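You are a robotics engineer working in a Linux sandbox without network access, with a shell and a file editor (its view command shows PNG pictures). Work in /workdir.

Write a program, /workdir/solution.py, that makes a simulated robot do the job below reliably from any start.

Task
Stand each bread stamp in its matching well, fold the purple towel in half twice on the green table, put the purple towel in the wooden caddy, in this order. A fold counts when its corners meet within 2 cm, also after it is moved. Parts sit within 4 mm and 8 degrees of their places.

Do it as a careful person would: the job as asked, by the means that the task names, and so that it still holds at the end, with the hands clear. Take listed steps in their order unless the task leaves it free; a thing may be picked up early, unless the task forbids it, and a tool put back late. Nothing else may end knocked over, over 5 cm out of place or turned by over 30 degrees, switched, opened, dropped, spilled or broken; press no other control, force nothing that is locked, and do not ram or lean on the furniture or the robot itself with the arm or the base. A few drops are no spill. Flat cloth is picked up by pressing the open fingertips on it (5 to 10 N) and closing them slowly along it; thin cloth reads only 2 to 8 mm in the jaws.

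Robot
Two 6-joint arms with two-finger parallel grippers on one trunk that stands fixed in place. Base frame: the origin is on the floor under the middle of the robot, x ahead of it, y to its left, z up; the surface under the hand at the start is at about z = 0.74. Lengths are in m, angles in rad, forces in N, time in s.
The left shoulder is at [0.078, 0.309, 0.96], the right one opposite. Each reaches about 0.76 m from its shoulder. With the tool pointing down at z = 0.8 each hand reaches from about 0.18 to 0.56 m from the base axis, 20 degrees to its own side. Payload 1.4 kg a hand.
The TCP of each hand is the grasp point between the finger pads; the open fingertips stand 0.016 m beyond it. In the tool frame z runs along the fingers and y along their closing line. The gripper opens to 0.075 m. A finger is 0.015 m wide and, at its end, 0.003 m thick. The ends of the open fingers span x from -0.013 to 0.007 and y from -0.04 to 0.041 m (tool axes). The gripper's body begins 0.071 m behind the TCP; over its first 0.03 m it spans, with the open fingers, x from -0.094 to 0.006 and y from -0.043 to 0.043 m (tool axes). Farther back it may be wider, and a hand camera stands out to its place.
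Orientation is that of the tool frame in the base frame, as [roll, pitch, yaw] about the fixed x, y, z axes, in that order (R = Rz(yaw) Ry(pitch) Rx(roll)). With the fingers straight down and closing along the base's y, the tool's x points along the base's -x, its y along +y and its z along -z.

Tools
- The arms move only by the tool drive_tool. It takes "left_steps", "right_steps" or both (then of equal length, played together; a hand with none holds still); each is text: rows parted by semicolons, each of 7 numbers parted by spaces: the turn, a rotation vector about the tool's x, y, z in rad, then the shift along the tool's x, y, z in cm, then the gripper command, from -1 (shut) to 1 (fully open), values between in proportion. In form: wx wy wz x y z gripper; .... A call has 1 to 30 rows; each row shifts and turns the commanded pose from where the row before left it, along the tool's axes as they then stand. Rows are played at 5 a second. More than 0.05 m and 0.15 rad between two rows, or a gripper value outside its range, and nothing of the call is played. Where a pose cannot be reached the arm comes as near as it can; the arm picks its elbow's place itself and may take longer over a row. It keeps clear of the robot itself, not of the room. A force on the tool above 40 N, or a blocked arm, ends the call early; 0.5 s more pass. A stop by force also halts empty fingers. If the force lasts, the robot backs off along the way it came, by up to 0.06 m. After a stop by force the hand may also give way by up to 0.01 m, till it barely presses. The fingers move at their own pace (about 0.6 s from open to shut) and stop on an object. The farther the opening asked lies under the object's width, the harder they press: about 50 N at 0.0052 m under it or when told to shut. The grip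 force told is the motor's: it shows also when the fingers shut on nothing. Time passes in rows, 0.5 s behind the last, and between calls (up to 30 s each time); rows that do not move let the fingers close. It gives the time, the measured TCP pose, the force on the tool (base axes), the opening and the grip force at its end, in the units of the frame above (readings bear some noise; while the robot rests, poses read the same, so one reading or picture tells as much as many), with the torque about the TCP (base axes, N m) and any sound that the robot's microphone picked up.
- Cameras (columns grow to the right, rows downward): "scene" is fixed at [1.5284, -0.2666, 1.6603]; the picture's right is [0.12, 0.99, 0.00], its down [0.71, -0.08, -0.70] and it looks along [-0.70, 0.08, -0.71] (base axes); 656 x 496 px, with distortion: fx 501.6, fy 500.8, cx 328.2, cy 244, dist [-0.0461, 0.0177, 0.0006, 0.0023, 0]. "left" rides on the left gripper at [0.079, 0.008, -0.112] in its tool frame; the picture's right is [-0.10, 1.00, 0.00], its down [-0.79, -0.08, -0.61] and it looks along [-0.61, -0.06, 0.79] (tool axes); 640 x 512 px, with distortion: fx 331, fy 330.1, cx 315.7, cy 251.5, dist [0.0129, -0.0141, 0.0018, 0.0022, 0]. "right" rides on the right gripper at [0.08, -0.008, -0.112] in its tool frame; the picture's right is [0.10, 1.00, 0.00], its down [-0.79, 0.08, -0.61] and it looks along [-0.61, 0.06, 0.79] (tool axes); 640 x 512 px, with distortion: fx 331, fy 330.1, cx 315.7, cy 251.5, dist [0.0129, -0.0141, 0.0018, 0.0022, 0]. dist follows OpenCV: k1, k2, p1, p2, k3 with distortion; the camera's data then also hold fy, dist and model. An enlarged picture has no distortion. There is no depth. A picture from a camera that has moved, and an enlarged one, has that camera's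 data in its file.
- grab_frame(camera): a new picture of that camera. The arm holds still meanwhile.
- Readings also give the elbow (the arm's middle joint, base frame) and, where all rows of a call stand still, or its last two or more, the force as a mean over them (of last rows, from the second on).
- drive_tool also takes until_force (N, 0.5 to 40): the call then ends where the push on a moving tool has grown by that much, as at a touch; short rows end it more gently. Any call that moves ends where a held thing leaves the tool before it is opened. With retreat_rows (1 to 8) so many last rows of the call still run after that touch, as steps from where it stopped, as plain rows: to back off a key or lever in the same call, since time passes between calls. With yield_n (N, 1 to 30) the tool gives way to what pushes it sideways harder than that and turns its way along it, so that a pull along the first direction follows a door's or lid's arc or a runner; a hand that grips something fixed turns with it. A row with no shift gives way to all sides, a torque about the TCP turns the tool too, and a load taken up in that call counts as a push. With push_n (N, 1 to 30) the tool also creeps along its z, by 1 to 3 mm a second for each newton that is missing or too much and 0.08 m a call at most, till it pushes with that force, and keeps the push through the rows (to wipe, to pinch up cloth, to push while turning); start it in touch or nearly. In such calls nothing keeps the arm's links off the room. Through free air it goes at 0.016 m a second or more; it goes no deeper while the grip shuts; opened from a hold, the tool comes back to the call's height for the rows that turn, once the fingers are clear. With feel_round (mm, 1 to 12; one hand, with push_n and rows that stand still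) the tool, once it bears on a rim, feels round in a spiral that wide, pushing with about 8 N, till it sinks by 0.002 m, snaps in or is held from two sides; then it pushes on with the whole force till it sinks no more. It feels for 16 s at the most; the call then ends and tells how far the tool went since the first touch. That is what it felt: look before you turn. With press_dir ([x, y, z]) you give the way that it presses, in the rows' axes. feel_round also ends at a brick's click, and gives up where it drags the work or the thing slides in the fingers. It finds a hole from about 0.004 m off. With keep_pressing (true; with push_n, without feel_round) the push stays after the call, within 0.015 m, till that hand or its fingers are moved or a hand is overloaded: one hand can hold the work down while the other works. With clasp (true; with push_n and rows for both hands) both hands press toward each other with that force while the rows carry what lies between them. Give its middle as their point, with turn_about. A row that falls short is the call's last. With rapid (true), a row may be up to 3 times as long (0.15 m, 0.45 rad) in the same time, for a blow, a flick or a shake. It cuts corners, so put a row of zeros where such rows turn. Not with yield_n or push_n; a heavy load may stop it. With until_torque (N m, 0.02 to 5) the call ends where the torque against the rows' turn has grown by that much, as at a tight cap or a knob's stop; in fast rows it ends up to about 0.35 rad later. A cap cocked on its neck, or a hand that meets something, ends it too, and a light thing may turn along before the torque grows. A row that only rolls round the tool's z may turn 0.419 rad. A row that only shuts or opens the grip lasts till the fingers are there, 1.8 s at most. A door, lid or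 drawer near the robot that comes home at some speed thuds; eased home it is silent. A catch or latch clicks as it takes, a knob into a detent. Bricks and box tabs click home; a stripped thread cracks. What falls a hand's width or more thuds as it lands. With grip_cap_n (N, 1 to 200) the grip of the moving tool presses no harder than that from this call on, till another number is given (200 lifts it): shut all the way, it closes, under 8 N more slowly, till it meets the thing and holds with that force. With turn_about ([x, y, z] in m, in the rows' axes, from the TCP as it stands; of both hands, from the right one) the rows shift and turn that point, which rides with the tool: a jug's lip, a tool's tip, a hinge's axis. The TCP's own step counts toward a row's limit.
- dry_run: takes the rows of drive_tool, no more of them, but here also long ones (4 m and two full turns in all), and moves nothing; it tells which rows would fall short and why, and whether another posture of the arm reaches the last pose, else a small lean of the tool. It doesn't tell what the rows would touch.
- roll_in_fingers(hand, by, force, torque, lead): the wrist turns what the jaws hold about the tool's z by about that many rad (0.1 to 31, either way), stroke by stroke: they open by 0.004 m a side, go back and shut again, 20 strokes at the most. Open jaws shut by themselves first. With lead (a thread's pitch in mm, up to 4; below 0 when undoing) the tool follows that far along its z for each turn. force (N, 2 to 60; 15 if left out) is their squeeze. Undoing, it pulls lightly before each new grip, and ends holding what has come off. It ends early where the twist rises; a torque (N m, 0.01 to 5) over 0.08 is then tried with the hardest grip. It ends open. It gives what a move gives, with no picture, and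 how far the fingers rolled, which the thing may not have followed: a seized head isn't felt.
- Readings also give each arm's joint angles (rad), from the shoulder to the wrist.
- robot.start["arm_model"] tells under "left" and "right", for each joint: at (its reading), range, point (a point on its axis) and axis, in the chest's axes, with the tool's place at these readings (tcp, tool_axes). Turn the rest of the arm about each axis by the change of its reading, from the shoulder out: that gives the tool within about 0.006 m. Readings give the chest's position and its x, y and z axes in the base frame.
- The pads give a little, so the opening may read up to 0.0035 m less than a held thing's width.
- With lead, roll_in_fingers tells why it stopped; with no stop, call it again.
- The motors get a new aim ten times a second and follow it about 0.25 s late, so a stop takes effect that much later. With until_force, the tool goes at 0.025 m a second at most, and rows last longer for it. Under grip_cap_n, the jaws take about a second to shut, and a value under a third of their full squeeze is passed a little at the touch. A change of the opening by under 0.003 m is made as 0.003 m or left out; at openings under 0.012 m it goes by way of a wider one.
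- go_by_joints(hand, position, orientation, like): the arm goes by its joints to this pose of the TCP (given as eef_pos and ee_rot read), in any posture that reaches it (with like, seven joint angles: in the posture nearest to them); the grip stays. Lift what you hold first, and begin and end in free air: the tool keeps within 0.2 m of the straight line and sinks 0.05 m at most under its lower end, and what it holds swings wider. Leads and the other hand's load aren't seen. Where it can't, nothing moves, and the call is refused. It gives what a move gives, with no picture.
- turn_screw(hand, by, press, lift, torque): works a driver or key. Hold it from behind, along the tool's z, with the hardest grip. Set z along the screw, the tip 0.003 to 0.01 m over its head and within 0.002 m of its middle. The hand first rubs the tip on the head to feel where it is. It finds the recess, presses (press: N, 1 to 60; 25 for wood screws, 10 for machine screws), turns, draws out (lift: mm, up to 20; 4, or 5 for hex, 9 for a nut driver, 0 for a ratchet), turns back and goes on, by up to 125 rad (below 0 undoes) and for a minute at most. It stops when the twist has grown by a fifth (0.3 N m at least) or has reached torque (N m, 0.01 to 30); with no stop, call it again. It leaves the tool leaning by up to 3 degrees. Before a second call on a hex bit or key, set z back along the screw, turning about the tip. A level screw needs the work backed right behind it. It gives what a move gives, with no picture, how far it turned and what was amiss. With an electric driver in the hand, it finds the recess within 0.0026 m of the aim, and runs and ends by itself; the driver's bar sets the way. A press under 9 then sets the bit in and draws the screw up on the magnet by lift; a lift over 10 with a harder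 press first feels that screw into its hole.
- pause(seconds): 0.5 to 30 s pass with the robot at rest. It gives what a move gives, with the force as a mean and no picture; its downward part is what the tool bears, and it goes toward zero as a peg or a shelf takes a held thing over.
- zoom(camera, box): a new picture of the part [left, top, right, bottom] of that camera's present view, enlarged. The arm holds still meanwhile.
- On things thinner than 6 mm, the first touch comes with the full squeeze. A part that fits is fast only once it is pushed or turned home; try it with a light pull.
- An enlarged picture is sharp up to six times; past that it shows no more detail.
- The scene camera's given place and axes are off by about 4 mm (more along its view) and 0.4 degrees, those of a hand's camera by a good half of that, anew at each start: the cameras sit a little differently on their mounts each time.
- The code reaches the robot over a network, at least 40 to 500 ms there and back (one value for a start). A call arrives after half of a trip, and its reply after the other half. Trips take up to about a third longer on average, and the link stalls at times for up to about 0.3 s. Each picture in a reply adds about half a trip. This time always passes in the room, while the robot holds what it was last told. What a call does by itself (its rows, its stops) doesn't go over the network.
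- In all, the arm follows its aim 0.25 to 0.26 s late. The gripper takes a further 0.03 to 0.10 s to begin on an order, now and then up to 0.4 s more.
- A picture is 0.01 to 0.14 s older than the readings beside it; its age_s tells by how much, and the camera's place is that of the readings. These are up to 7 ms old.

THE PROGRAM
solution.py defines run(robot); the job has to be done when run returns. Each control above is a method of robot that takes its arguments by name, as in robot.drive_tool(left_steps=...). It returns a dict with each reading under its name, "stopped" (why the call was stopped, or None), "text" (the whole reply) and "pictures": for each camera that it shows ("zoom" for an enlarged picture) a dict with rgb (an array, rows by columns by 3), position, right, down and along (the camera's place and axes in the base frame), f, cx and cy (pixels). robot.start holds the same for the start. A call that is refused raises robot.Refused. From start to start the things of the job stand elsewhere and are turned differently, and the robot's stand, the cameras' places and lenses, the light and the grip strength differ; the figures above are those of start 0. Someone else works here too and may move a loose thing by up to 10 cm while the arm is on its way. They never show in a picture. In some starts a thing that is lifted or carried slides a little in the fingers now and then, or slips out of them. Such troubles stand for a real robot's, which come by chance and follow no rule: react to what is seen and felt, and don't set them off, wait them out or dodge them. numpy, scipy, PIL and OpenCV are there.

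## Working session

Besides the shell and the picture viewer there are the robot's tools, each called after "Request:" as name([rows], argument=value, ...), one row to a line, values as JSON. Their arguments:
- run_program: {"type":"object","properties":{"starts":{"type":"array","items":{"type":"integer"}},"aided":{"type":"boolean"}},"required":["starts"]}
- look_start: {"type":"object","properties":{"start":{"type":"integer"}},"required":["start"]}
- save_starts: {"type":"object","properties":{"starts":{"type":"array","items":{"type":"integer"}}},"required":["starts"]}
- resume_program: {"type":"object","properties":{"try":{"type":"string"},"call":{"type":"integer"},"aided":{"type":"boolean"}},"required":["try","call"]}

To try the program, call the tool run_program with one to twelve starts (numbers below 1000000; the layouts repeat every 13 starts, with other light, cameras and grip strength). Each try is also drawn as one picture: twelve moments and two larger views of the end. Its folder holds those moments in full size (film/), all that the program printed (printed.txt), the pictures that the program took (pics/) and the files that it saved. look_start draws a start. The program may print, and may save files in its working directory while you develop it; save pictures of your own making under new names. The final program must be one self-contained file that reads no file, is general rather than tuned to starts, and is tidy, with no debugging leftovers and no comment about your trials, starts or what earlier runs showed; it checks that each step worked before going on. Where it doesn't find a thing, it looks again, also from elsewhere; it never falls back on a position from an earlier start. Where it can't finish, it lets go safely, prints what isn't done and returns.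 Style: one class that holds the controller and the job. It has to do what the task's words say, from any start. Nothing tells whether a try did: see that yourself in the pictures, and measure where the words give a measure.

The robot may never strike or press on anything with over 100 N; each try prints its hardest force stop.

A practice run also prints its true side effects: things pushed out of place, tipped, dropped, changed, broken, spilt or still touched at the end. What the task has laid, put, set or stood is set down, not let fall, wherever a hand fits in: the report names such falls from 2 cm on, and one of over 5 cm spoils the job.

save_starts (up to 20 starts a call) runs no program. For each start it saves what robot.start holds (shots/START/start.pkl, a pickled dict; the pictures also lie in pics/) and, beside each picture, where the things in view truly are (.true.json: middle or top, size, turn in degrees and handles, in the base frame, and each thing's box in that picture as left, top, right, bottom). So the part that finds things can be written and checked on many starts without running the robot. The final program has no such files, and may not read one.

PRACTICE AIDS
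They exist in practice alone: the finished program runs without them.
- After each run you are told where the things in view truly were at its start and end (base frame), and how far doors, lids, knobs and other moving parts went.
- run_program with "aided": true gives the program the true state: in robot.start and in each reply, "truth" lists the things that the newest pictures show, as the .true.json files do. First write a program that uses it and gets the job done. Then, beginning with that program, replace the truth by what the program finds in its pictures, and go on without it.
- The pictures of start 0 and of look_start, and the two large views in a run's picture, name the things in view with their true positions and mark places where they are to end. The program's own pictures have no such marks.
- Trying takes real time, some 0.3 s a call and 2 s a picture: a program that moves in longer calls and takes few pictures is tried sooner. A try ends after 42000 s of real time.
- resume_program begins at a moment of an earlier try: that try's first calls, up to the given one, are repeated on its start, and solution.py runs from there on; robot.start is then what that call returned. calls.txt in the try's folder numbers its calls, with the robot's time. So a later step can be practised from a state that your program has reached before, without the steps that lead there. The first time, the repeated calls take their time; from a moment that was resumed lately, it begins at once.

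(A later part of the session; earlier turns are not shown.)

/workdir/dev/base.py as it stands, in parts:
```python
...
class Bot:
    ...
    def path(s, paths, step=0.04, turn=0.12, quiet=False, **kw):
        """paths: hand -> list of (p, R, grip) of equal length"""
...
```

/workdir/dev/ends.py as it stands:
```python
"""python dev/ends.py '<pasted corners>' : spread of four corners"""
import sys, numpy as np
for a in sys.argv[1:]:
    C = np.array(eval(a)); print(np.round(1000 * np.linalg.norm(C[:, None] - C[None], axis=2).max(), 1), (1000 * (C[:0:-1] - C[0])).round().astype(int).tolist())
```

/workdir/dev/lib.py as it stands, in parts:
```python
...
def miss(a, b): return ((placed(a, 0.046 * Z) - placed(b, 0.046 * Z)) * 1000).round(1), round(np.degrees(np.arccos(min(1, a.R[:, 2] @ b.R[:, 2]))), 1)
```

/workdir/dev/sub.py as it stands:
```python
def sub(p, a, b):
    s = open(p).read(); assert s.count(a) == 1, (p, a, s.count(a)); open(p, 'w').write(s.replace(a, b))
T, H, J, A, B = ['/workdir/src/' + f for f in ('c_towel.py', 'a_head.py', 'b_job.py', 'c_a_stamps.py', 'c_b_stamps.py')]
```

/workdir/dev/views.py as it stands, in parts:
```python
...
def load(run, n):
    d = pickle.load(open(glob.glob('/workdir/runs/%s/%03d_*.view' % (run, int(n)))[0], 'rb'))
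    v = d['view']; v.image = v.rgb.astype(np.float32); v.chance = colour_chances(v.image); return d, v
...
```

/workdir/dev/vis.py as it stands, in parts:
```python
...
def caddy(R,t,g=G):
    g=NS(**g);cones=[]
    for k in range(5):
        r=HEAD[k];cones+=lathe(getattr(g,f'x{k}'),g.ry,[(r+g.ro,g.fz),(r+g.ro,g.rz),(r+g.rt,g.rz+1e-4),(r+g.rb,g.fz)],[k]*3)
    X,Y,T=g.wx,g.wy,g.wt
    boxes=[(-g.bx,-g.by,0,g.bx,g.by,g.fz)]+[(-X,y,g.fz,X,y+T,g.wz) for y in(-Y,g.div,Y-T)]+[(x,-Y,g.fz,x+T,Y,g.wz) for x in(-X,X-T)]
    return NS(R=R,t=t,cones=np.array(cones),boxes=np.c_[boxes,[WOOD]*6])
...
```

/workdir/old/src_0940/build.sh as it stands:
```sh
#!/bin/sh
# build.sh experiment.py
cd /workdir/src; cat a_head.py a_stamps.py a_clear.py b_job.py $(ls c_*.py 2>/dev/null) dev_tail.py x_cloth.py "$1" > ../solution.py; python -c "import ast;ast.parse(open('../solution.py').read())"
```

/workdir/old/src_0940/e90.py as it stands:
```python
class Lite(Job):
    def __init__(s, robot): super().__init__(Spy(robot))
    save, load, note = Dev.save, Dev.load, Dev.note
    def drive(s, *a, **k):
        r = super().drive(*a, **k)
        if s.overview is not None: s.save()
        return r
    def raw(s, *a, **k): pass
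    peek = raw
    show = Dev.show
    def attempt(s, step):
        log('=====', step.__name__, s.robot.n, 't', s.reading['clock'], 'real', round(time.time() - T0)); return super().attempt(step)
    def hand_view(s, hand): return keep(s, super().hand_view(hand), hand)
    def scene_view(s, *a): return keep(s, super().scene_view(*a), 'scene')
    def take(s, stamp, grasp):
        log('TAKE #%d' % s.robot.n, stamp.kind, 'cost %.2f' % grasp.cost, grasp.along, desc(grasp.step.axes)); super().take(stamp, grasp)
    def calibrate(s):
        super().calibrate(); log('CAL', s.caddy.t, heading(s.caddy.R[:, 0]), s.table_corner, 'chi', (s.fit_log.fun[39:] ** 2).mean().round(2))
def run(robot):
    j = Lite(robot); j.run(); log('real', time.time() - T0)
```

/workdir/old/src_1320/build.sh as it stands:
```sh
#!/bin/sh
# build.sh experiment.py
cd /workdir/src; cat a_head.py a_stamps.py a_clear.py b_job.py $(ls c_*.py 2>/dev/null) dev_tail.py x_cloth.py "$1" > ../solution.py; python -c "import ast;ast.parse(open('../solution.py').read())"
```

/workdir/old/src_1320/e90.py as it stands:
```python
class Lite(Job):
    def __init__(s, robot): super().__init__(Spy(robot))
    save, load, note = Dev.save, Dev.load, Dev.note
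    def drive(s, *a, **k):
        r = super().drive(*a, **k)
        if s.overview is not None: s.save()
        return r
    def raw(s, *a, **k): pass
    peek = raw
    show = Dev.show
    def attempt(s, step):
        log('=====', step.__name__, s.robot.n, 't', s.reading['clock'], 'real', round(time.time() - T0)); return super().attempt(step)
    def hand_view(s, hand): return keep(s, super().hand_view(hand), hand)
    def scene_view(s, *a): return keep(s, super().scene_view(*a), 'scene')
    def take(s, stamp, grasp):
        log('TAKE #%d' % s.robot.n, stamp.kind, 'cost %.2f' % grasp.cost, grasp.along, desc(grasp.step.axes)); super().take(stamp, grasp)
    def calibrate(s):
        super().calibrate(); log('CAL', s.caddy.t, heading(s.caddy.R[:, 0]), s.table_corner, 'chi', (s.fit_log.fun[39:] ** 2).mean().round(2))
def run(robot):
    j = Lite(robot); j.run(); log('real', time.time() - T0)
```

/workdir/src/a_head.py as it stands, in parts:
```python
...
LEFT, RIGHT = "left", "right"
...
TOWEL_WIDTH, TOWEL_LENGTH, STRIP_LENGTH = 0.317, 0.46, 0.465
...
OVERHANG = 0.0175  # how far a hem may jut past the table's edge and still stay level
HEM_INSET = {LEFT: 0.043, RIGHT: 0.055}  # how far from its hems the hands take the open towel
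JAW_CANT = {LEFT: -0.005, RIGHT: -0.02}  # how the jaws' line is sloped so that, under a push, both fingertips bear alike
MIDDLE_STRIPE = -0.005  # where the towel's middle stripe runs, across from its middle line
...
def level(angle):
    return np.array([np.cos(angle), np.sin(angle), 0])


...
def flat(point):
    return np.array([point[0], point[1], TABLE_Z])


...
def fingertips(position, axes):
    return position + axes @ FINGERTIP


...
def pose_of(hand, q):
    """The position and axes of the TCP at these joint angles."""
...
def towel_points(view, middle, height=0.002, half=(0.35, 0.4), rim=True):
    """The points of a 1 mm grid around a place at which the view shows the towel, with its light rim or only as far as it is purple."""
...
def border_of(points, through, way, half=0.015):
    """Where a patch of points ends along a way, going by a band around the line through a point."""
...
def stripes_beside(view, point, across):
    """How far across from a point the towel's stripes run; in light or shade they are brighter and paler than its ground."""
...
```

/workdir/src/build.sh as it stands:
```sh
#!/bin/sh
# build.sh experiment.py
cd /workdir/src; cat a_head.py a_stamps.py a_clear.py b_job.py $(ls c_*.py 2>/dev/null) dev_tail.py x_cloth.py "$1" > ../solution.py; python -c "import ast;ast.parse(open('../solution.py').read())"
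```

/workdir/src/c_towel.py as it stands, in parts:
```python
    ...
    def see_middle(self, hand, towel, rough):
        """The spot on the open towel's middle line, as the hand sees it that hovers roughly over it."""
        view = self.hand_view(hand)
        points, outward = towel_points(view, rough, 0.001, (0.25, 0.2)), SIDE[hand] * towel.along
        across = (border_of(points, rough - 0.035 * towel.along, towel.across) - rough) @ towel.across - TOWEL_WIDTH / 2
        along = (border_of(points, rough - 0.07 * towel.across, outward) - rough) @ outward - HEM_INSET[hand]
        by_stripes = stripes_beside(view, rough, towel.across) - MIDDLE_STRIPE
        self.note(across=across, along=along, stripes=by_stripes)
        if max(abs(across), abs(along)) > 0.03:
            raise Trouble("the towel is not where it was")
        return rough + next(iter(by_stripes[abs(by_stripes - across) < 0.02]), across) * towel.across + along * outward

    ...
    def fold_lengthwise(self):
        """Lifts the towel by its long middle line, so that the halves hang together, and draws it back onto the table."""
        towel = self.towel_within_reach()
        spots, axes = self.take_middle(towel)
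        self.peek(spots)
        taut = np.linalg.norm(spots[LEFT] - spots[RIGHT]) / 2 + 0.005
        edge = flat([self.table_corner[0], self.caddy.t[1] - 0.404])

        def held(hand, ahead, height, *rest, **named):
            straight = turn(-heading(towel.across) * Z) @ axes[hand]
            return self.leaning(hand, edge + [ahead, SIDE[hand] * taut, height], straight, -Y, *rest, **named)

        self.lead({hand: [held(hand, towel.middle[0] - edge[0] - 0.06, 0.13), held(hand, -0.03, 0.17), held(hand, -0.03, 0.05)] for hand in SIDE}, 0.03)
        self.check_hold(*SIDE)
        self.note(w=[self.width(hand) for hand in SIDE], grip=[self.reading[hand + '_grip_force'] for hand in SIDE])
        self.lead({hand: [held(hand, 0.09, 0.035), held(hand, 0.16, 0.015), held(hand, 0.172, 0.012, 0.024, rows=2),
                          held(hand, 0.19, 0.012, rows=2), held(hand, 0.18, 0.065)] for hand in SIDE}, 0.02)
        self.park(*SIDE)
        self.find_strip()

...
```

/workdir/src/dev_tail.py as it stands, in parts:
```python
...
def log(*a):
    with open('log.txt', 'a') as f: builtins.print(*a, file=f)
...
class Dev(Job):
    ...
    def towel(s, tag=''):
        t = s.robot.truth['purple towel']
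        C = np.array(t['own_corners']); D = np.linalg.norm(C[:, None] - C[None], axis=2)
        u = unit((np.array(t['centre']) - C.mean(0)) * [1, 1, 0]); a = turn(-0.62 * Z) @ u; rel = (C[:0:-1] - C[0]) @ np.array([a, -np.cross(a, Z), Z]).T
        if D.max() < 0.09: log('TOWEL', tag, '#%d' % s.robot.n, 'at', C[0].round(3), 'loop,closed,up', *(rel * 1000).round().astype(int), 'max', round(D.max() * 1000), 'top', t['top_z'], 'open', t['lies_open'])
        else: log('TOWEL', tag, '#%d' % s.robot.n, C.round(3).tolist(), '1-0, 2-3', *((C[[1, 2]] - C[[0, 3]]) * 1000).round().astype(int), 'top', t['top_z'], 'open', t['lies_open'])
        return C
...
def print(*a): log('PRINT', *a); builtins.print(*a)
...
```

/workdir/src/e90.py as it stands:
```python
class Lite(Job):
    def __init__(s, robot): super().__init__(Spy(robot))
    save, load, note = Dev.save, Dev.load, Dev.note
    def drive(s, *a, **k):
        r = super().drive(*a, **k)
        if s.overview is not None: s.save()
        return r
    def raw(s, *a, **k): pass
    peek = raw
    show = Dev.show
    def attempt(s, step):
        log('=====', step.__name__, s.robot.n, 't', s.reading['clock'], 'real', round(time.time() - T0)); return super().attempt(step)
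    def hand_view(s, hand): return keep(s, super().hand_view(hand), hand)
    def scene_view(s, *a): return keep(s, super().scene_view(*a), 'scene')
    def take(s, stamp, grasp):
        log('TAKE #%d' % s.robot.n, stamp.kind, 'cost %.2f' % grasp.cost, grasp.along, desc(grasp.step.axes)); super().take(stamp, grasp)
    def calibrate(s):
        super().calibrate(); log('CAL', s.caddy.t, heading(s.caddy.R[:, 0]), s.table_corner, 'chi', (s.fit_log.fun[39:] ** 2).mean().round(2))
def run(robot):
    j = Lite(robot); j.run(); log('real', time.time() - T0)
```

```bash
cd /workdir; cat > /tmp/p.py <<'EOF'
exec(open('/workdir/dev/sub.py').read())
sub(T, """        across = (border_of(points, rough - 0.035 * towel.along, towel.across) - rough) @ towel.across - TOWEL_WIDTH / 2
""", """        beside = points[abs((points - rough) @ towel.along + 0.025) < 0.025]
        across = ((beside - rough) @ towel.across).max(initial=0) - TOWEL_WIDTH / 2
""")
sub(T, "self.caddy.t[1] - 0.404]", "self.caddy.t[1] - 0.408]")
sub(H, "HEM_INSET = {LEFT: 0.043, RIGHT: 0.055}", "HEM_INSET = {LEFT: 0.043, RIGHT: 0.046}")
EOF
python /tmp/p.py; cat > /tmp/t.py <<'EOF'
import sys, re; sys.path.insert(0, '/workdir/dev')
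from views import *
# old and new far-edge measure on saved hover views
for run in sorted(glob.glob('/workdir/runs/184_*')):
    L = open(run + '/log.txt').read()
    f = re.findall(r'found \[.*?\] \[.*?\] (\S+) ', L)
    for n, old in re.findall(r'note #(\d+) across (\S+)', L):
        d, v = load(run.split('/')[-1], n); across = level(float(f[-1])); along = np.cross(Z, across)
        p, A = pose_of(v.hand, v.joints); A = v.R @ v.mount[0].T; rough = flat(fingertips(v.t - A @ v.mount[1], A))
        points = towel_points(v, rough, 0.001, (0.25, 0.2))
        beside = points[abs((points - rough) @ along + 0.025) < 0.025]
        print(run[-4:], n, v.hand, old, round(((beside - rough) @ across).max(initial=0) - TOWEL_WIDTH / 2, 4), (stripes_beside(v, rough, across) - MIDDLE_STRIPE).round(3))
EOF
python /tmp/t.py
```

```text
1014 30 left 0.0093 0.0106 [-0.098 -0.046  0.006  0.057  0.107]
1014 31 right -0.005 -0.0049 [-0.057 -0.006  0.044  0.095]
1016 30 left 0.0072 0.0085 [-0.102 -0.049  0.002  0.053  0.105]
1016 31 right -0.0144 -0.0144 [-0.061 -0.011  0.037  0.087  0.132]
1017 30 left 0.005 0.0081 [-0.099 -0.048  0.003  0.054  0.105]
1017 31 right -0.0066 -0.0046 [-0.055 -0.005  0.045  0.095]
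1017 39 right -0.0624 0.0069 [-0.085 -0.034  0.015  0.059  0.107]
1019 30 left 0.0053 0.0043 [-0.105 -0.052 -0.001  0.05   0.101]
1019 31 right -0.0114 -0.0088 [-0.103 -0.053 -0.005  0.044  0.093]
1020 30 left 0.0116 0.0087 [-0.109 -0.056 -0.003  0.05   0.102]
1020 31 right -0.0061 -0.0062 [-0.056 -0.006  0.044  0.094]
1029 30 left 0.006 0.0035 [-0.108 -0.055 -0.004  0.048  0.099]
1029 31 right -0.0155 -0.0166 [-0.062 -0.013  0.036  0.085  0.131]
```

```bash
cd /workdir; sh src/build.sh e90.py; cat > src/u.sh <<'EOF'
# compact log of the last N unaided runs
cd /workdir; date; for d in $(ls -dtr runs/* | tail -${1:-1}); do echo "== ${d#runs/} takes $(grep -c TAKE $d/log.txt) $(grep '^real' $d/log.txt)"; grep 'up \[\|PRINT\|TEXT\|bite\|jut' $d/log.txt | sed 's/  */ /g; s/ lean.*//; s/ note //; s/tail.*drawn/drawn/; s/miss.*angle/angle/' | cut -c1-130; grep -A30 Traceback $d/printed.txt | grep -v '\^\|~~' | cut -c1-160 | tail -3; done
EOF
```

```text
(no output)
```

Request:
run_program(starts=[1030,1031,1032,1033,1034,1035])

```text
start 1030: the program ran to its end; ended at 338 s after 192 calls; force stops 0; side effects: none; picture: runs/185_start1030/film.png
truly, at the start (base frame, m): wooden caddy middle [0.52, 0.24, 0.755], turned 90.0 degrees; smallest bread stamp middle [0.529, 0.481, 0.796], turned -83.0 degrees; small bread stamp middle [0.684, 0.419, 0.796], turned -176.0 degrees; medium bread stamp middle [0.406, 0.456, 0.796], turned 90.0 degrees; large bread stamp middle [0.476, 0.455, 0.796], turned 90.0 degrees; largest bread stamp middle [0.604, 0.455, 0.796], turned 90.0 degrees; purple towel middle [0.464, -0.297, 0.737], its own corners [[0.656, -0.088, 0.741], [0.342, -0.045, 0.742], [0.288, -0.501, 0.713], [0.589, -0.495, 0.679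]], 95% lying open; green table top [0.72, 0.12, 0.74], turned 90.0 degrees; wooden caddy top [0.52, 0.204, 0.748], turned 90.0 degrees; stamp board middle [0.54, 0.455, 0.745], turned 90.0 degrees
truly, at the end (base frame, m): wooden caddy middle [0.52, 0.24, 0.755], turned 90.0 degrees; smallest bread stamp middle [0.635, 0.341, 0.794], turned -73.0 degrees; small bread stamp middle [0.59, 0.341, 0.794], turned -166.0 degrees; medium bread stamp middle [0.539, 0.341, 0.794], turned 50.0 degrees; large bread stamp middle [0.481, 0.34, 0.794], turned 60.0 degrees; largest bread stamp middle [0.417, 0.341, 0.794], turned 130.0 degrees; purple towel middle [0.525, 0.2, 0.752], its own corners [[0.421, 0.122, 0.749], [0.418, 0.118, 0.751], [0.418, 0.122, 0.752], [0.423, 0.116, 0.754]], 26% lying open; green table top [0.72, 0.12, 0.74], turned 90.0 degrees; wooden caddy top [0.52, 0.204, 0.748], turned 90.0 degrees; stamp board middle [0.54, 0.455, 0.745], turned 90.0 degrees
truly, parts that move: noodle machine crank turns from 0 (shut) to 360 (open) degrees: -0 at the start, -0 to -0 on the way, -0 at the end
Done.

start 1031: the program ran to its end; ended at 363 s after 182 calls; force stops 0; side effects: none; picture: runs/185_start1031/film.png
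truly, at the start (base frame, m): wooden caddy middle [0.47, 0.19, 0.755], turned 90.0 degrees; smallest bread stamp middle [0.479, 0.393, 0.796], turned 92.0 degrees; small bread stamp middle [0.612, 0.428, 0.796], turned 101.0 degrees; medium bread stamp middle [0.341, 0.416, 0.796], turned -164.0 degrees; large bread stamp middle [0.418, 0.391, 0.796], turned 92.0 degrees; largest bread stamp middle [0.546, 0.395, 0.796], turned 92.0 degrees; purple towel middle [0.457, -0.304, 0.741], its own corners [[0.643, -0.087, 0.741], [0.329, -0.055, 0.742], [0.278, -0.513, 0.741], [0.593, -0.545, 0.74]], 100% lying open; green table top [0.67, 0.07, 0.74], turned 90.0 degrees; wooden caddy top [0.47, 0.154, 0.748], turned 90.0 degrees; stamp board middle [0.482, 0.393, 0.745], turned 92.0 degrees
truly, at the end (base frame, m): wooden caddy middle [0.47, 0.19, 0.755], turned 90.0 degrees; smallest bread stamp middle [0.587, 0.291, 0.794], turned 72.0 degrees; small bread stamp middle [0.541, 0.291, 0.794], turned 121.0 degrees; medium bread stamp middle [0.489, 0.291, 0.794], turned 116.0 degrees; large bread stamp middle [0.432, 0.291, 0.794], turned 62.0 degrees; largest bread stamp middle [0.367, 0.291, 0.794], turned 32.0 degrees; purple towel middle [0.467, 0.153, 0.752], its own corners [[0.364, 0.077, 0.749], [0.365, 0.071, 0.75], [0.36, 0.074, 0.751], [0.362, 0.069, 0.754]], 26% lying open; green table top [0.67, 0.07, 0.74], turned 90.0 degrees; wooden caddy top [0.47, 0.154, 0.748], turned 90.0 degrees; stamp board middle [0.482, 0.393, 0.745], turned 92.0 degrees
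truly, parts that move: noodle machine crank turns from 0 (shut) to 360 (open) degrees: -0 at the start, -0 to -0 on the way, -0 at the end
Done.

start 1032: the program ran to its end; ended at 465 s after 237 calls; force stops 0; side effects: none; picture: runs/185_start1032/film.png
truly, at the start (base frame, m): wooden caddy middle [0.52, 0.24, 0.755], turned 90.0 degrees; smallest bread stamp middle [0.541, 0.426, 0.796], turned -157.0 degrees; small bread stamp middle [0.774, 0.491, 0.755], turned -108.0 degrees; medium bread stamp middle [0.382, 0.438, 0.796], turned 47.0 degrees; large bread stamp middle [0.475, 0.438, 0.796], turned -77.0 degrees; largest bread stamp middle [0.6, 0.453, 0.796], turned 92.0 degrees; purple towel middle [0.512, -0.275, 0.74], its own corners [[0.678, -0.043, 0.741], [0.361, -0.037, 0.742], [0.351, -0.497, 0.734], [0.667, -0.501, 0.73]], 100% lying open; green table top [0.72, 0.12, 0.74], turned 90.0 degrees; wooden caddy top [0.52, 0.204, 0.748], turned 90.0 degrees; stamp board middle [0.536, 0.451, 0.745], turned 92.0 degrees
truly, at the end (base frame, m): wooden caddy middle [0.52, 0.24, 0.755], turned 90.0 degrees; smallest bread stamp middle [0.636, 0.34, 0.794], turned -127.0 degrees; small bread stamp middle [0.59, 0.34, 0.794], turned 35.0 degrees; medium bread stamp middle [0.539, 0.34, 0.794], turned 58.0 degrees; large bread stamp middle [0.481, 0.341, 0.794], turned -99.0 degrees; largest bread stamp middle [0.417, 0.34, 0.794], turned 22.0 degrees; purple towel middle [0.526, 0.201, 0.754], its own corners [[0.416, 0.13, 0.749], [0.419, 0.122, 0.75], [0.413, 0.128, 0.751], [0.423, 0.123, 0.754]], 26% lying open; green table top [0.72, 0.12, 0.74], turned 90.0 degrees; wooden caddy top [0.52, 0.204, 0.748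], turned 90.0 degrees; stamp board middle [0.536, 0.451, 0.745], turned 92.0 degrees
truly, parts that move: iron heat dial turns from 0 (shut) to 270 (open) degrees: 0 at the start, 0 to 0 on the way, 0 at the end; noodle machine crank turns from 0 (shut) to 360 (open) degrees: -0 at the start, -0 to -0 on the way, -0 at the end
Looking again: the small stamp did not stay as it was set.
Looking again: the small stamp did not stay as it was set.
Done.

start 1033: the program ran to its end; ended at 362 s after 201 calls; force stops 0; side effects: none; picture: runs/185_start1033/film.png
truly, at the start (base frame, m): wooden caddy middle [0.47, 0.14, 0.755], turned 90.0 degrees; smallest bread stamp middle [0.487, 0.35, 0.796], turned 90.0 degrees; small bread stamp middle [0.73, 0.277, 0.756], turned -111.0 degrees; medium bread stamp middle [0.34, 0.487, 0.757], turned -13.0 degrees; large bread stamp middle [0.426, 0.35, 0.796], turned 90.0 degrees; largest bread stamp middle [0.586, 0.412, 0.791], turned -72.0 degrees; purple towel middle [0.465, -0.375, 0.74], its own corners [[0.679, -0.186, 0.741], [0.371, -0.11, 0.742], [0.259, -0.558, 0.741], [0.566, -0.596, 0.693]], 100% lying open; green table top [0.67, 0.02, 0.74], turned 90.0 degrees; wooden caddy top [0.47, 0.104, 0.748], turned 90.0 degrees; stamp board middle [0.49, 0.35, 0.745], turned 90.0 degrees
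truly, at the end (base frame, m): wooden caddy middle [0.47, 0.14, 0.755], turned 90.0 degrees; smallest bread stamp middle [0.586, 0.24, 0.794], turned 90.0 degrees; small bread stamp middle [0.54, 0.241, 0.794], turned 128.0 degrees; medium bread stamp middle [0.488, 0.24, 0.794], turned -115.0 degrees; large bread stamp middle [0.432, 0.24, 0.794], turned 61.0 degrees; largest bread stamp middle [0.367, 0.241, 0.794], turned -73.0 degrees; purple towel middle [0.453, 0.11, 0.752], its own corners [[0.342, 0.037, 0.749], [0.346, 0.031, 0.75], [0.346, 0.035, 0.752], [0.349, 0.031, 0.754]], 26% lying open; green table top [0.67, 0.02, 0.74], turned 90.0 degrees; wooden caddy top [0.47, 0.104, 0.748], turned 90.0 degrees; stamp board middle [0.49, 0.35, 0.745], turned 90.0 degrees
truly, parts that move: noodle machine crank turns from 0 (shut) to 360 (open) degrees: -0 at the start, -0 to -0 on the way, -0 at the end
Done.

start 1034: the program ran to its end; ended at 489 s after 232 calls; force stops 0; side effects: none; picture: runs/185_start1034/film.png
truly, at the start (base frame, m): wooden caddy middle [0.471, 0.199, 0.755], turned 89.0 degrees; smallest bread stamp middle [0.487, 0.4, 0.796], turned 90.0 degrees; small bread stamp middle [0.663, 0.519, 0.755], turned -4.0 degrees; medium bread stamp middle [0.356, 0.4, 0.796], turned 90.0 degrees; large bread stamp middle [0.426, 0.4, 0.796], turned 90.0 degrees; largest bread stamp middle [0.554, 0.4, 0.796], turned 90.0 degrees; purple towel middle [0.444, -0.341, 0.739], its own corners [[0.546, -0.075, 0.741], [0.242, -0.151, 0.726], [0.344, -0.547, 0.679], [0.651, -0.525, 0.741]], 98% lying open; green table top [0.67, 0.07, 0.74], turned 90.0 degrees; wooden caddy top [0.47, 0.163, 0.748], turned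 89.0 degrees; stamp board middle [0.49, 0.4, 0.745], turned 90.0 degrees
truly, at the end (base frame, m): wooden caddy middle [0.471, 0.2, 0.755], turned 89.0 degrees; smallest bread stamp middle [0.589, 0.298, 0.794], turned 110.0 degrees; small bread stamp middle [0.542, 0.299, 0.794], turned -141.0 degrees; medium bread stamp middle [0.491, 0.3, 0.794], turned 92.0 degrees; large bread stamp middle [0.434, 0.302, 0.794], turned 80.0 degrees; largest bread stamp middle [0.369, 0.303, 0.794], turned 110.0 degrees; purple towel middle [0.468, 0.159, 0.752], its own corners [[0.362, 0.084, 0.749], [0.362, 0.077, 0.751], [0.36, 0.083, 0.752], [0.364, 0.078, 0.754]], 26% lying open; green table top [0.67, 0.07, 0.74], turned 90.0 degrees; wooden caddy top [0.47, 0.164, 0.748], turned 89.0 degrees; stamp board middle [0.49, 0.4, 0.745], turned 90.0 degrees
truly, parts that move: iron heat dial turns from 0 (shut) to 270 (open) degrees: 0 at the start, 0 to 0 on the way, 0 at the end; noodle machine crank turns from 0 (shut) to 360 (open) degrees: -0 at the start, -0 to -0 on the way, -0 at the end
Looking again: the small stamp did not stay as it was set.
Done.

start 1035: the program ran to its end; ended at 354 s after 192 calls; force stops 0; side effects: none; picture: runs/185_start1035/film.png
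truly, at the start (base frame, m): wooden caddy middle [0.47, 0.19, 0.755], turned 90.0 degrees; smallest bread stamp middle [0.512, 0.374, 0.796], turned 83.0 degrees; small bread stamp middle [0.646, 0.4, 0.796], turned 55.0 degrees; medium bread stamp middle [0.35, 0.445, 0.796], turned -168.0 degrees; large bread stamp middle [0.456, 0.434, 0.796], turned 77.0 degrees; largest bread stamp middle [0.564, 0.435, 0.796], turned 93.0 degrees; purple towel middle [0.44, -0.336, 0.739], its own corners [[0.599, -0.099, 0.741], [0.282, -0.105, 0.742], [0.288, -0.546, 0.711], [0.603, -0.549, 0.717]], 99% lying open; green table top [0.67, 0.07, 0.74], turned 90.0 degrees; wooden caddy top [0.47, 0.154, 0.748], turned 90.0 degrees; stamp board middle [0.498, 0.409, 0.745], turned 88.0 degrees
truly, at the end (base frame, m): wooden caddy middle [0.47, 0.19, 0.755], turned 90.0 degrees; smallest bread stamp middle [0.586, 0.29, 0.794], turned 49.0 degrees; small bread stamp middle [0.54, 0.291, 0.794], turned 26.0 degrees; medium bread stamp middle [0.489, 0.29, 0.794], turned 142.0 degrees; large bread stamp middle [0.431, 0.29, 0.794], turned 37.0 degrees; largest bread stamp middle [0.367, 0.291, 0.794], turned 113.0 degrees; purple towel middle [0.478, 0.14, 0.752], its own corners [[0.371, 0.068, 0.749], [0.37, 0.064, 0.751], [0.368, 0.07, 0.751], [0.37, 0.064, 0.754]], 26% lying open; green table top [0.67, 0.07, 0.74], turned 90.0 degrees; wooden caddy top [0.47, 0.154, 0.748], turned 90.0 degrees; stamp board middle [0.498, 0.409, 0.745], turned 88.0 degrees
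truly, parts that move: noodle machine crank turns from 0 (shut) to 360 (open) degrees: -0 at the start, -0 to -0 on the way, -0 at the end
Done.
```

```bash
cd /workdir; sh src/u.sh 6
```

```text
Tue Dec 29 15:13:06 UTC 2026
== 185_start1030 takes 5 real 1847.212553024292
#123 up [-0.084 -0.0352 0.0273 0.077 0.1263] w 0.0018
#124 up [-0.0837 -0.0327 0.0263 0.0748 0.1235] w 0.0018
#151 bite 0.0174 aside 0.0737 drawn -0.001 w 0.0025
#187 length 0.2296 breadth 0.164 angle -0.0373 jut [-0.0161 -0.0076]
PRINT Done.
== 185_start1035 takes 5 real 1967.7253711223602
#125 up [-0.0832 -0.033 -0.0035 0.0268 0.0758 0.1255] w 0.002
#126 up [-0.1285 -0.0822 -0.0325 0.0025 0.0233 0.0733 0.1223] w 0.0019
#152 bite 0.015 aside 0.0729 drawn -0.009 w 0.0025
#187 length 0.2257 breadth 0.1545 angle 0.0011 jut [-0.0186 -0.0091]
PRINT Done.
== 185_start1031 takes 5 real 2043.870817899704
#114 up [-0.088 -0.0372 -0.003 0.0275 0.0775 0.1268] w 0.002
#115 up [-0.1285 -0.0822 -0.033 0.0218 0.0705 0.119 ] w 0.002
#142 bite 0.0151 aside 0.0724 drawn -0.003 w 0.0026
#177 length 0.2282 breadth 0.1579 angle -0.0584 jut [-0.0148 -0.0089]
PRINT Done.
== 185_start1033 takes 6 real 2081.6186785697937
#133 up [-0.088 -0.0377 -0.0002 0.0283 0.081 ] w 0.0021
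#134 up [-0.0842 -0.034 0.0013 0.022 0.0713 0.1205] w 0.0021
#161 bite 0.0144 aside 0.0732 drawn 0.002 w 0.0027
#196 length 0.2259 breadth 0.1602 angle 0.0127 jut [-0.0051 -0.0062]
PRINT Done.
== 185_start1032 takes 8 real 2453.5666592121124
PRINT Looking again: the small stamp did not stay as it was set.
PRINT Looking again: the small stamp did not stay as it was set.
#170 up [-0.0912 -0.0385 0.0268 0.0748 0.1258] w 0.0023
#171 up [-0.083 -0.0342 0.0018 0.0228 0.071 0.1195] w 0.0021
#197 bite 0.0168 aside 0.0749 drawn 0.001 w 0.0027
#232 length 0.2407 breadth 0.1667 angle 0.1053 jut [-0.0093 0.0022]
PRINT Done.
== 185_start1034 takes 7 real 2655.435309648514
PRINT Looking again: the small stamp did not stay as it was set.
#152 up [-0.0852 -0.0347 -0.0047 0.027 0.0763 0.1255] w 0.002
#153 up [-0.0847 -0.0347 0. 0.024 0.0733 0.1218] w 0.002
#180 bite 0.0166 aside 0.074 drawn -0.001 w 0.0026
#227 length 0.2263 breadth 0.1609 angle -0.0263 jut [-0.0179 -0.0092]
PRINT Done.
```

```bash
cd /workdir; for s in 1032 1034; do echo "=== $s"; awk '/TAKE #[0-9]+ 3/{f=1} /fold_lengthwise/{f=0} f' runs/185_start$s/log.txt | grep -v "routes\|caddy_share" | cut -c1-190 | head -60; done
```

```text
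=== 1032
TAKE #85 3 cost 4.64 0.018 az -9 tilt 52
  note #87 seen 0.8929 count 50 shift [-0.0007  0.0004  0.0039] way [ 0.9966  0.0492 -0.0656] novel 1.1466000080108643
  note #95 over [0.002  0.0017 0.0043]
  note #97 left 0.0 count 0 values [ 0.0014  0.     -0.0016 -0.033  -0.016  -0.0278] well [-0.1742  0.1927  0.0153]
PRINT Looking again: the small stamp did not stay as it was set.
  note #102 caddy 0.8696 count 420 values [ 0.0035  0.0013  0.0015 -0.001   0.0011  0.0011]
  note #102 kind 0 score 0.5838 seated 0.6055 off [-0.0001 -0.0004 -0.0007]
  note #102 kind 4 score 1.2229 seated 1.0007 off [ 0.0001 -0.0008 -0.0007]
  note #102 kind 3 score 1.8172 seated 0.0 off [-0.0085  0.0023 -0.0012]
  note #102 kind 2 score 0.922 seated 1.1148 off [ 0.001   0.0002 -0.0006]
  note #102 kind 1 score 0.884 seated 0.6728 off [-0.0005 -0.0006 -0.0008]
TAKE #102 3 cost 0.31 0.066 az 102 tilt 19
  note #104 seen 0.8906 count 114 shift [0.002  0.0039 0.005 ] way [-0.2121  0.9742 -0.0764] novel 1.3658000230789185
  note #111 over [ 0.0021 -0.0005  0.0032]
  note #113 left 0.912 count 114 values [-0.0026 -0.0014  0.0011  0.0057  0.0034 -0.0017] well [-0.17    0.1929  0.0152]
TAKE #113 3 cost 0.63 0.066 az 121 tilt -29
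  note #115 seen 0.7926 count 107 shift [-0.0016 -0.0011  0.0027] way [-0.5317  0.8439 -0.0718] novel 1.4235999584197998
  note #120 held 0.6034 first 0.6034 count 108
  note #122 held 0.2385 first 0.2155 count 8
  note #122 fix [-0.002  -0.0047 -0.0084] spin [-0.0014 -0.031  -0.001 ]
  note #124 over [ 0.0024 -0.0002  0.0008]
  note #126 left 0.3284 count 44 values [ 0.0008 -0.0037  0.0001 -0.0145 -0.0023  0.0003] well [-0.1599  0.2893 -0.007 ]
PRINT Looking again: the small stamp did not stay as it was set.
  note #131 caddy 0.8722 count 430 values [ 0.0038  0.0006  0.0039 -0.0009  0.0009  0.001 ]
  note #131 kind 0 score 0.6199 seated 0.589 off [-0.0003 -0.0004 -0.0006]
  note #131 kind 4 score 1.1525 seated 0.9409 off [ 0.0001 -0.0007 -0.0008]
  note #131 kind 3 score 1.9289 seated 0.0 off [-0.0053 -0.0041 -0.0026]
  note #131 kind 2 score 1.033 seated 1.0473 off [ 0.001   0.0003 -0.0008]
  note #131 kind 1 score 0.9264 seated 0.7967 off [-0.0003 -0.0005 -0.0006]
TAKE #131 3 cost 0.01 0.066 az 49 tilt 19
  note #133 seen 0.8958 count 86 shift [0.0018 0.0048 0.0029] way [-0.001  -0.0136  0.9999] novel 1.5226999521255493
  note #138 held 0.5652 first 0.5652 count 78
  note #140 held 0.57 first 0.57 count 57
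  note #140 caddy 0.9107 count 357 values [-0.0003  0.003   0.0006 -0.0005  0.0019 -0.0022]
  note #140 fix [ 0.0012 -0.0035 -0.0109] spin [ 0.0102  0.0207 -0.0035]
  note #145 over [ 0.0012 -0.0004 -0.0001]
  note #147 caddy 0.9114 count 360 values [ 0.0003  0.0028  0.0002 -0.0007  0.0025 -0.0019]
  note #147 left 0.9412 count 48 values [-0.0031 -0.0007  0.0012  0.0049 -0.0431  0.0003] well [-0.0009 -0.0005  0.0012]
  note #152 caddy 0.8707 count 384 values [ 0.0031  0.0017  0.0046 -0.0007  0.0007  0.0005]
  note #152 kind 0 score 0.6745 seated 0.6303 off [-0.     -0.0004 -0.0004]
  note #152 kind 4 score 0.6801 seated 0.6706 off [ 0.0008 -0.0008 -0.0009]
  note #152 kind 3 score 0.5745 seated 0.5944 off [ 0.0006 -0.0009 -0.0007]
  note #152 kind 2 score 0.7609 seated 0.9224 off [ 0.0006  0.0001 -0.0005]
  note #152 kind 1 score 0.7379 seated 0.769 off [-0.0003 -0.0008 -0.0008]
=== 1034
TAKE #84 3 cost 3.22 0.066 az 58 tilt 49
  note #86 seen 0.879 count 109 shift [-0.0023  0.0004  0.0032] way [ 0.0502  0.9962 -0.0717] novel 1.2520999908447266
  note #93 over [0.0026 0.0004 0.0031]
  note #95 left 0.0965 count 11 values [ 0.0041  0.0022 -0.0018  0.0174  0.0078 -0.1351] well [-0.0953  0.2568  0.0114]
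PRINT Looking again: the small stamp did not stay as it was set.
  note #100 caddy 0.8224 count 426 values [ 0.0036  0.     -0.0009 -0.0003  0.0008  0.0004]
  note #100 kind 0 score 0.9242 seated 0.8281 off [-0.0004  0.0016 -0.0006]
  note #100 kind 4 score 0.9989 seated 0.8984 off [-0.0002  0.     -0.001 ]
  note #100 kind 3 score 0.1698 seated 0.0 off [-0.0074  0.0065 -0.0028]
  note #100 kind 2 score 0.9361 seated 0.9318 off [ 0.0001  0.0004 -0.001 ]
  note #100 kind 1 score 0.7357 seated 0.7163 off [ 0.0003  0.001  -0.0007]
  note #102 caddy 0.7768 count 268 values [-0.0049 -0.0084 -0.0113 -0.001   0.0006 -0.0017]
  note #102 kind 3 score 0.776 seated 0.0 off [-0.0082  0.0058 -0.0022]
TAKE #102 3 cost 1.39 0.052 az 122 tilt -29
  note #104 seen 0.8321 count 109 shift [-0.0023  0.0034  0.0021] way [-0.5465  0.8341 -0.0747] novel 1.3733999729156494
  note #110 held 0.5593 first 0.5593 count 99
  note #112 held 0.3152 first 0.2865 count 9
  note #112 fix [ 0.     -0.0018 -0.0063] spin [-0.0009 -0.0442  0.0006]
  note #114 over [0.0025 0.0023 0.0006]
  note #116 left 0.6043 count 84 values [ 0.0004  0.0018 -0.0002 -0.0092 -0.0163 -0.0003] well [-0.1019  0.2593 -0.0075]
TAKE #116 3 cost 0.01 0.066 az 73 tilt 19
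  note #118 seen 0.9785 count 91 shift [ 0.0011 -0.0012  0.0004] way [-0.0014 -0.0105  0.9999] novel 1.6092000007629395
  note #123 held 0.5942 first 0.5942 count 82
  note #125 held 0.7087 first 0.7087 count 73
  note #125 caddy 0.9107 count 367 values [ 0.0068  0.0032 -0.0016  0.001   0.0004  0.0004]
  note #125 fix [ 0.0012 -0.0019 -0.0117] spin [ 0.0048  0.0113 -0.0016]
  note #128 over [-0.001   0.0013  0.0002]
  note #130 caddy 0.9387 count 398 values [ 0.0078  0.0037 -0.0003  0.0012 -0.0004  0.0003]
  note #130 left 0.9796 count 48 values [-0.0024 -0.0007  0.0009  0.0003 -0.0267  0.    ] well [-0.0011 -0.0007  0.0009]
  note #135 caddy 0.7974 count 374 values [ 0.0024  0.001  -0.      0.0001  0.      0.0008]
  note #135 kind 0 score 0.8338 seated 0.7699 off [-0.0007  0.0017 -0.0006]
  note #135 kind 4 score 0.8134 seated 0.7041 off [ 0.0003  0.0006 -0.0006]
  note #135 kind 3 score 0.8098 seated 0.8385 off [ 0.0003 -0.0002 -0.0012]
  note #135 kind 2 score 0.7964 seated 0.8009 off [ 0.0001  0.0006 -0.0012]
  note #135 kind 1 score 0.8639 seated 0.74 off [-0.0002  0.0013 -0.0008]
```

```bash
cd /workdir; awk '/stow_towel/{f=1} /===== stand_stamps/{f=0} f' runs/185_start1034/log.txt | grep -v "routes" | cut -c1-190 | head -60; grep caddy_share runs/185_start1034/log.txt | cut -c1-120; python dev/ends.py '[[0.421, 0.122, 0.749], [0.418, 0.118, 0.751], [0.418, 0.122, 0.752], [0.423, 0.116, 0.754]]' '[[0.364, 0.077, 0.749], [0.365, 0.071, 0.75], [0.36, 0.074, 0.751], [0.362, 0.069, 0.754]]' '[[0.416, 0.13, 0.749], [0.419, 0.122, 0.75], [0.413, 0.128, 0.751], [0.423, 0.123, 0.754]]' '[[0.342, 0.037, 0.749], [0.346, 0.031, 0.75], [0.346, 0.035, 0.752], [0.349, 0.031, 0.754]]' '[[0.362, 0.084, 0.749], [0.362, 0.077, 0.751], [0.36, 0.083, 0.752], [0.364, 0.078, 0.754]]' '[[0.371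, 0.068, 0.749], [0.37, 0.064, 0.751], [0.368, 0.07, 0.751], [0.37, 0.064, 0.754]]'
```

```text
===== stow_towel 184 t 366.7 real 1776
  note #185 length 0.241 breadth 0.1746 miss [-0.0413 -0.1489  0.    ] angle 1.7515
  note #185 slide [ 0.  0. -1.] jaws [0.3739 0.9275 0.    ] shift [0.0413 0.1489 0.    ] angle 1.8115
  note #191 length 0.2289 breadth 0.1621 miss [-0.0067 -0.0171  0.    ] angle -0.1648
  note #194 rough [ 0.292 -0.087  0.74 ] side [ 0.3456 -0.1663  0.74  ] hem [ 0.2995 -0.1181  0.74  ] edge [ 0.2716 -0.1181  0.74  ]
  note #194 length 0.2291 breadth 0.1621 angle -0.163 short 0.0454 aside 0.0356
  note #194 slide [ 0.1987  0.     -0.9801] jaws [0. 1. 0.] shift [-0.0387  0.0162  0.    ] angle -0.163
  note #197 lack 0.0136
  note #198 lack 0.0003
  note #203 rough [ 0.2555 -0.0638  0.74  ] side [ 0.3021 -0.147   0.74  ] hem [ 0.2595 -0.0952  0.74  ] edge [ 0.2696 -0.0952  0.74  ]
  note #203 length 0.2287 breadth 0.1612 angle -0.0778 short 0.0075 aside 0.0124
  note #203 slide [ 0.  0. -1.] jaws [0. 1. 0.] shift [-0.0046  0.0029  0.    ] angle -0.0778
  note #206 lack 0.0043
  note #207 lack 0.0032
  note #208 lack 0.0022
  note #209 lack 0.0019
  note #215 rough [ 0.2531 -0.0575  0.74  ] side [ 0.2956 -0.1424  0.74  ] hem [ 0.2541 -0.0886  0.74  ] edge [ 0.2696 -0.0886  0.74  ]
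  note #215 length 0.2268 breadth 0.16 angle -0.03 short 0.002 aside 0.006
  note #216 caddy_share 0.9475 moved [0.0001 0.0002 0.    ] shift [0 0] score 0.8169999718666077
0.27 #218 l t 444.3 [ 0.2879 -0.0829  0.7477] err [-1.8 -1.4  3.1] [-0.4  0.8  0. ] dq [  0. -12.  -3.  16. -13.   8.] F [-2.0, 1.6, 2.4] w 0.072 0.2
  note #227 length 0.2263 breadth 0.1609 miss [-0.0049 -0.0034  0.    ] angle -0.0263 jut [-0.0179 -0.0092]
  note #20 caddy_share 0.6105 moved [-0.0001  0.0001  0.    ] shift [0 0] score 0.8151000142097473
  note #23 caddy_share 0.913 moved [-0.0002 -0.0001  0.    ] shift [0 0] score 0.8105999827384949
  note #98 caddy_share 0.9293 moved [-0.0001 -0.0001  0.    ] shift [0 0] score 0.7964000105857849
  note #133 caddy_share 0.9345 moved [-0.0001 -0.0001  0.    ] shift [0 0] score 0.801800012588501
  note #216 caddy_share 0.9475 moved [0.0001 0.0002 0.    ] shift [0 0] score 0.8169999718666077
  note #229 caddy_share 0.9329 moved [-0.0002 -0.      0.    ] shift [0 0] score 0.8025000095367432
8.1 [[2, -6, 5], [-3, 0, 3], [-3, -4, 2]]
9.6 [[-2, -8, 5], [-4, -3, 2], [1, -6, 1]]
11.6 [[7, -7, 5], [-3, -2, 2], [3, -8, 1]]
10.5 [[7, -6, 5], [4, -2, 3], [4, -6, 1]]
8.1 [[2, -6, 5], [-2, -1, 3], [0, -7, 2]]
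7.0 [[-1, -4, 5], [-3, 2, 2], [-1, -4, 2]]
```

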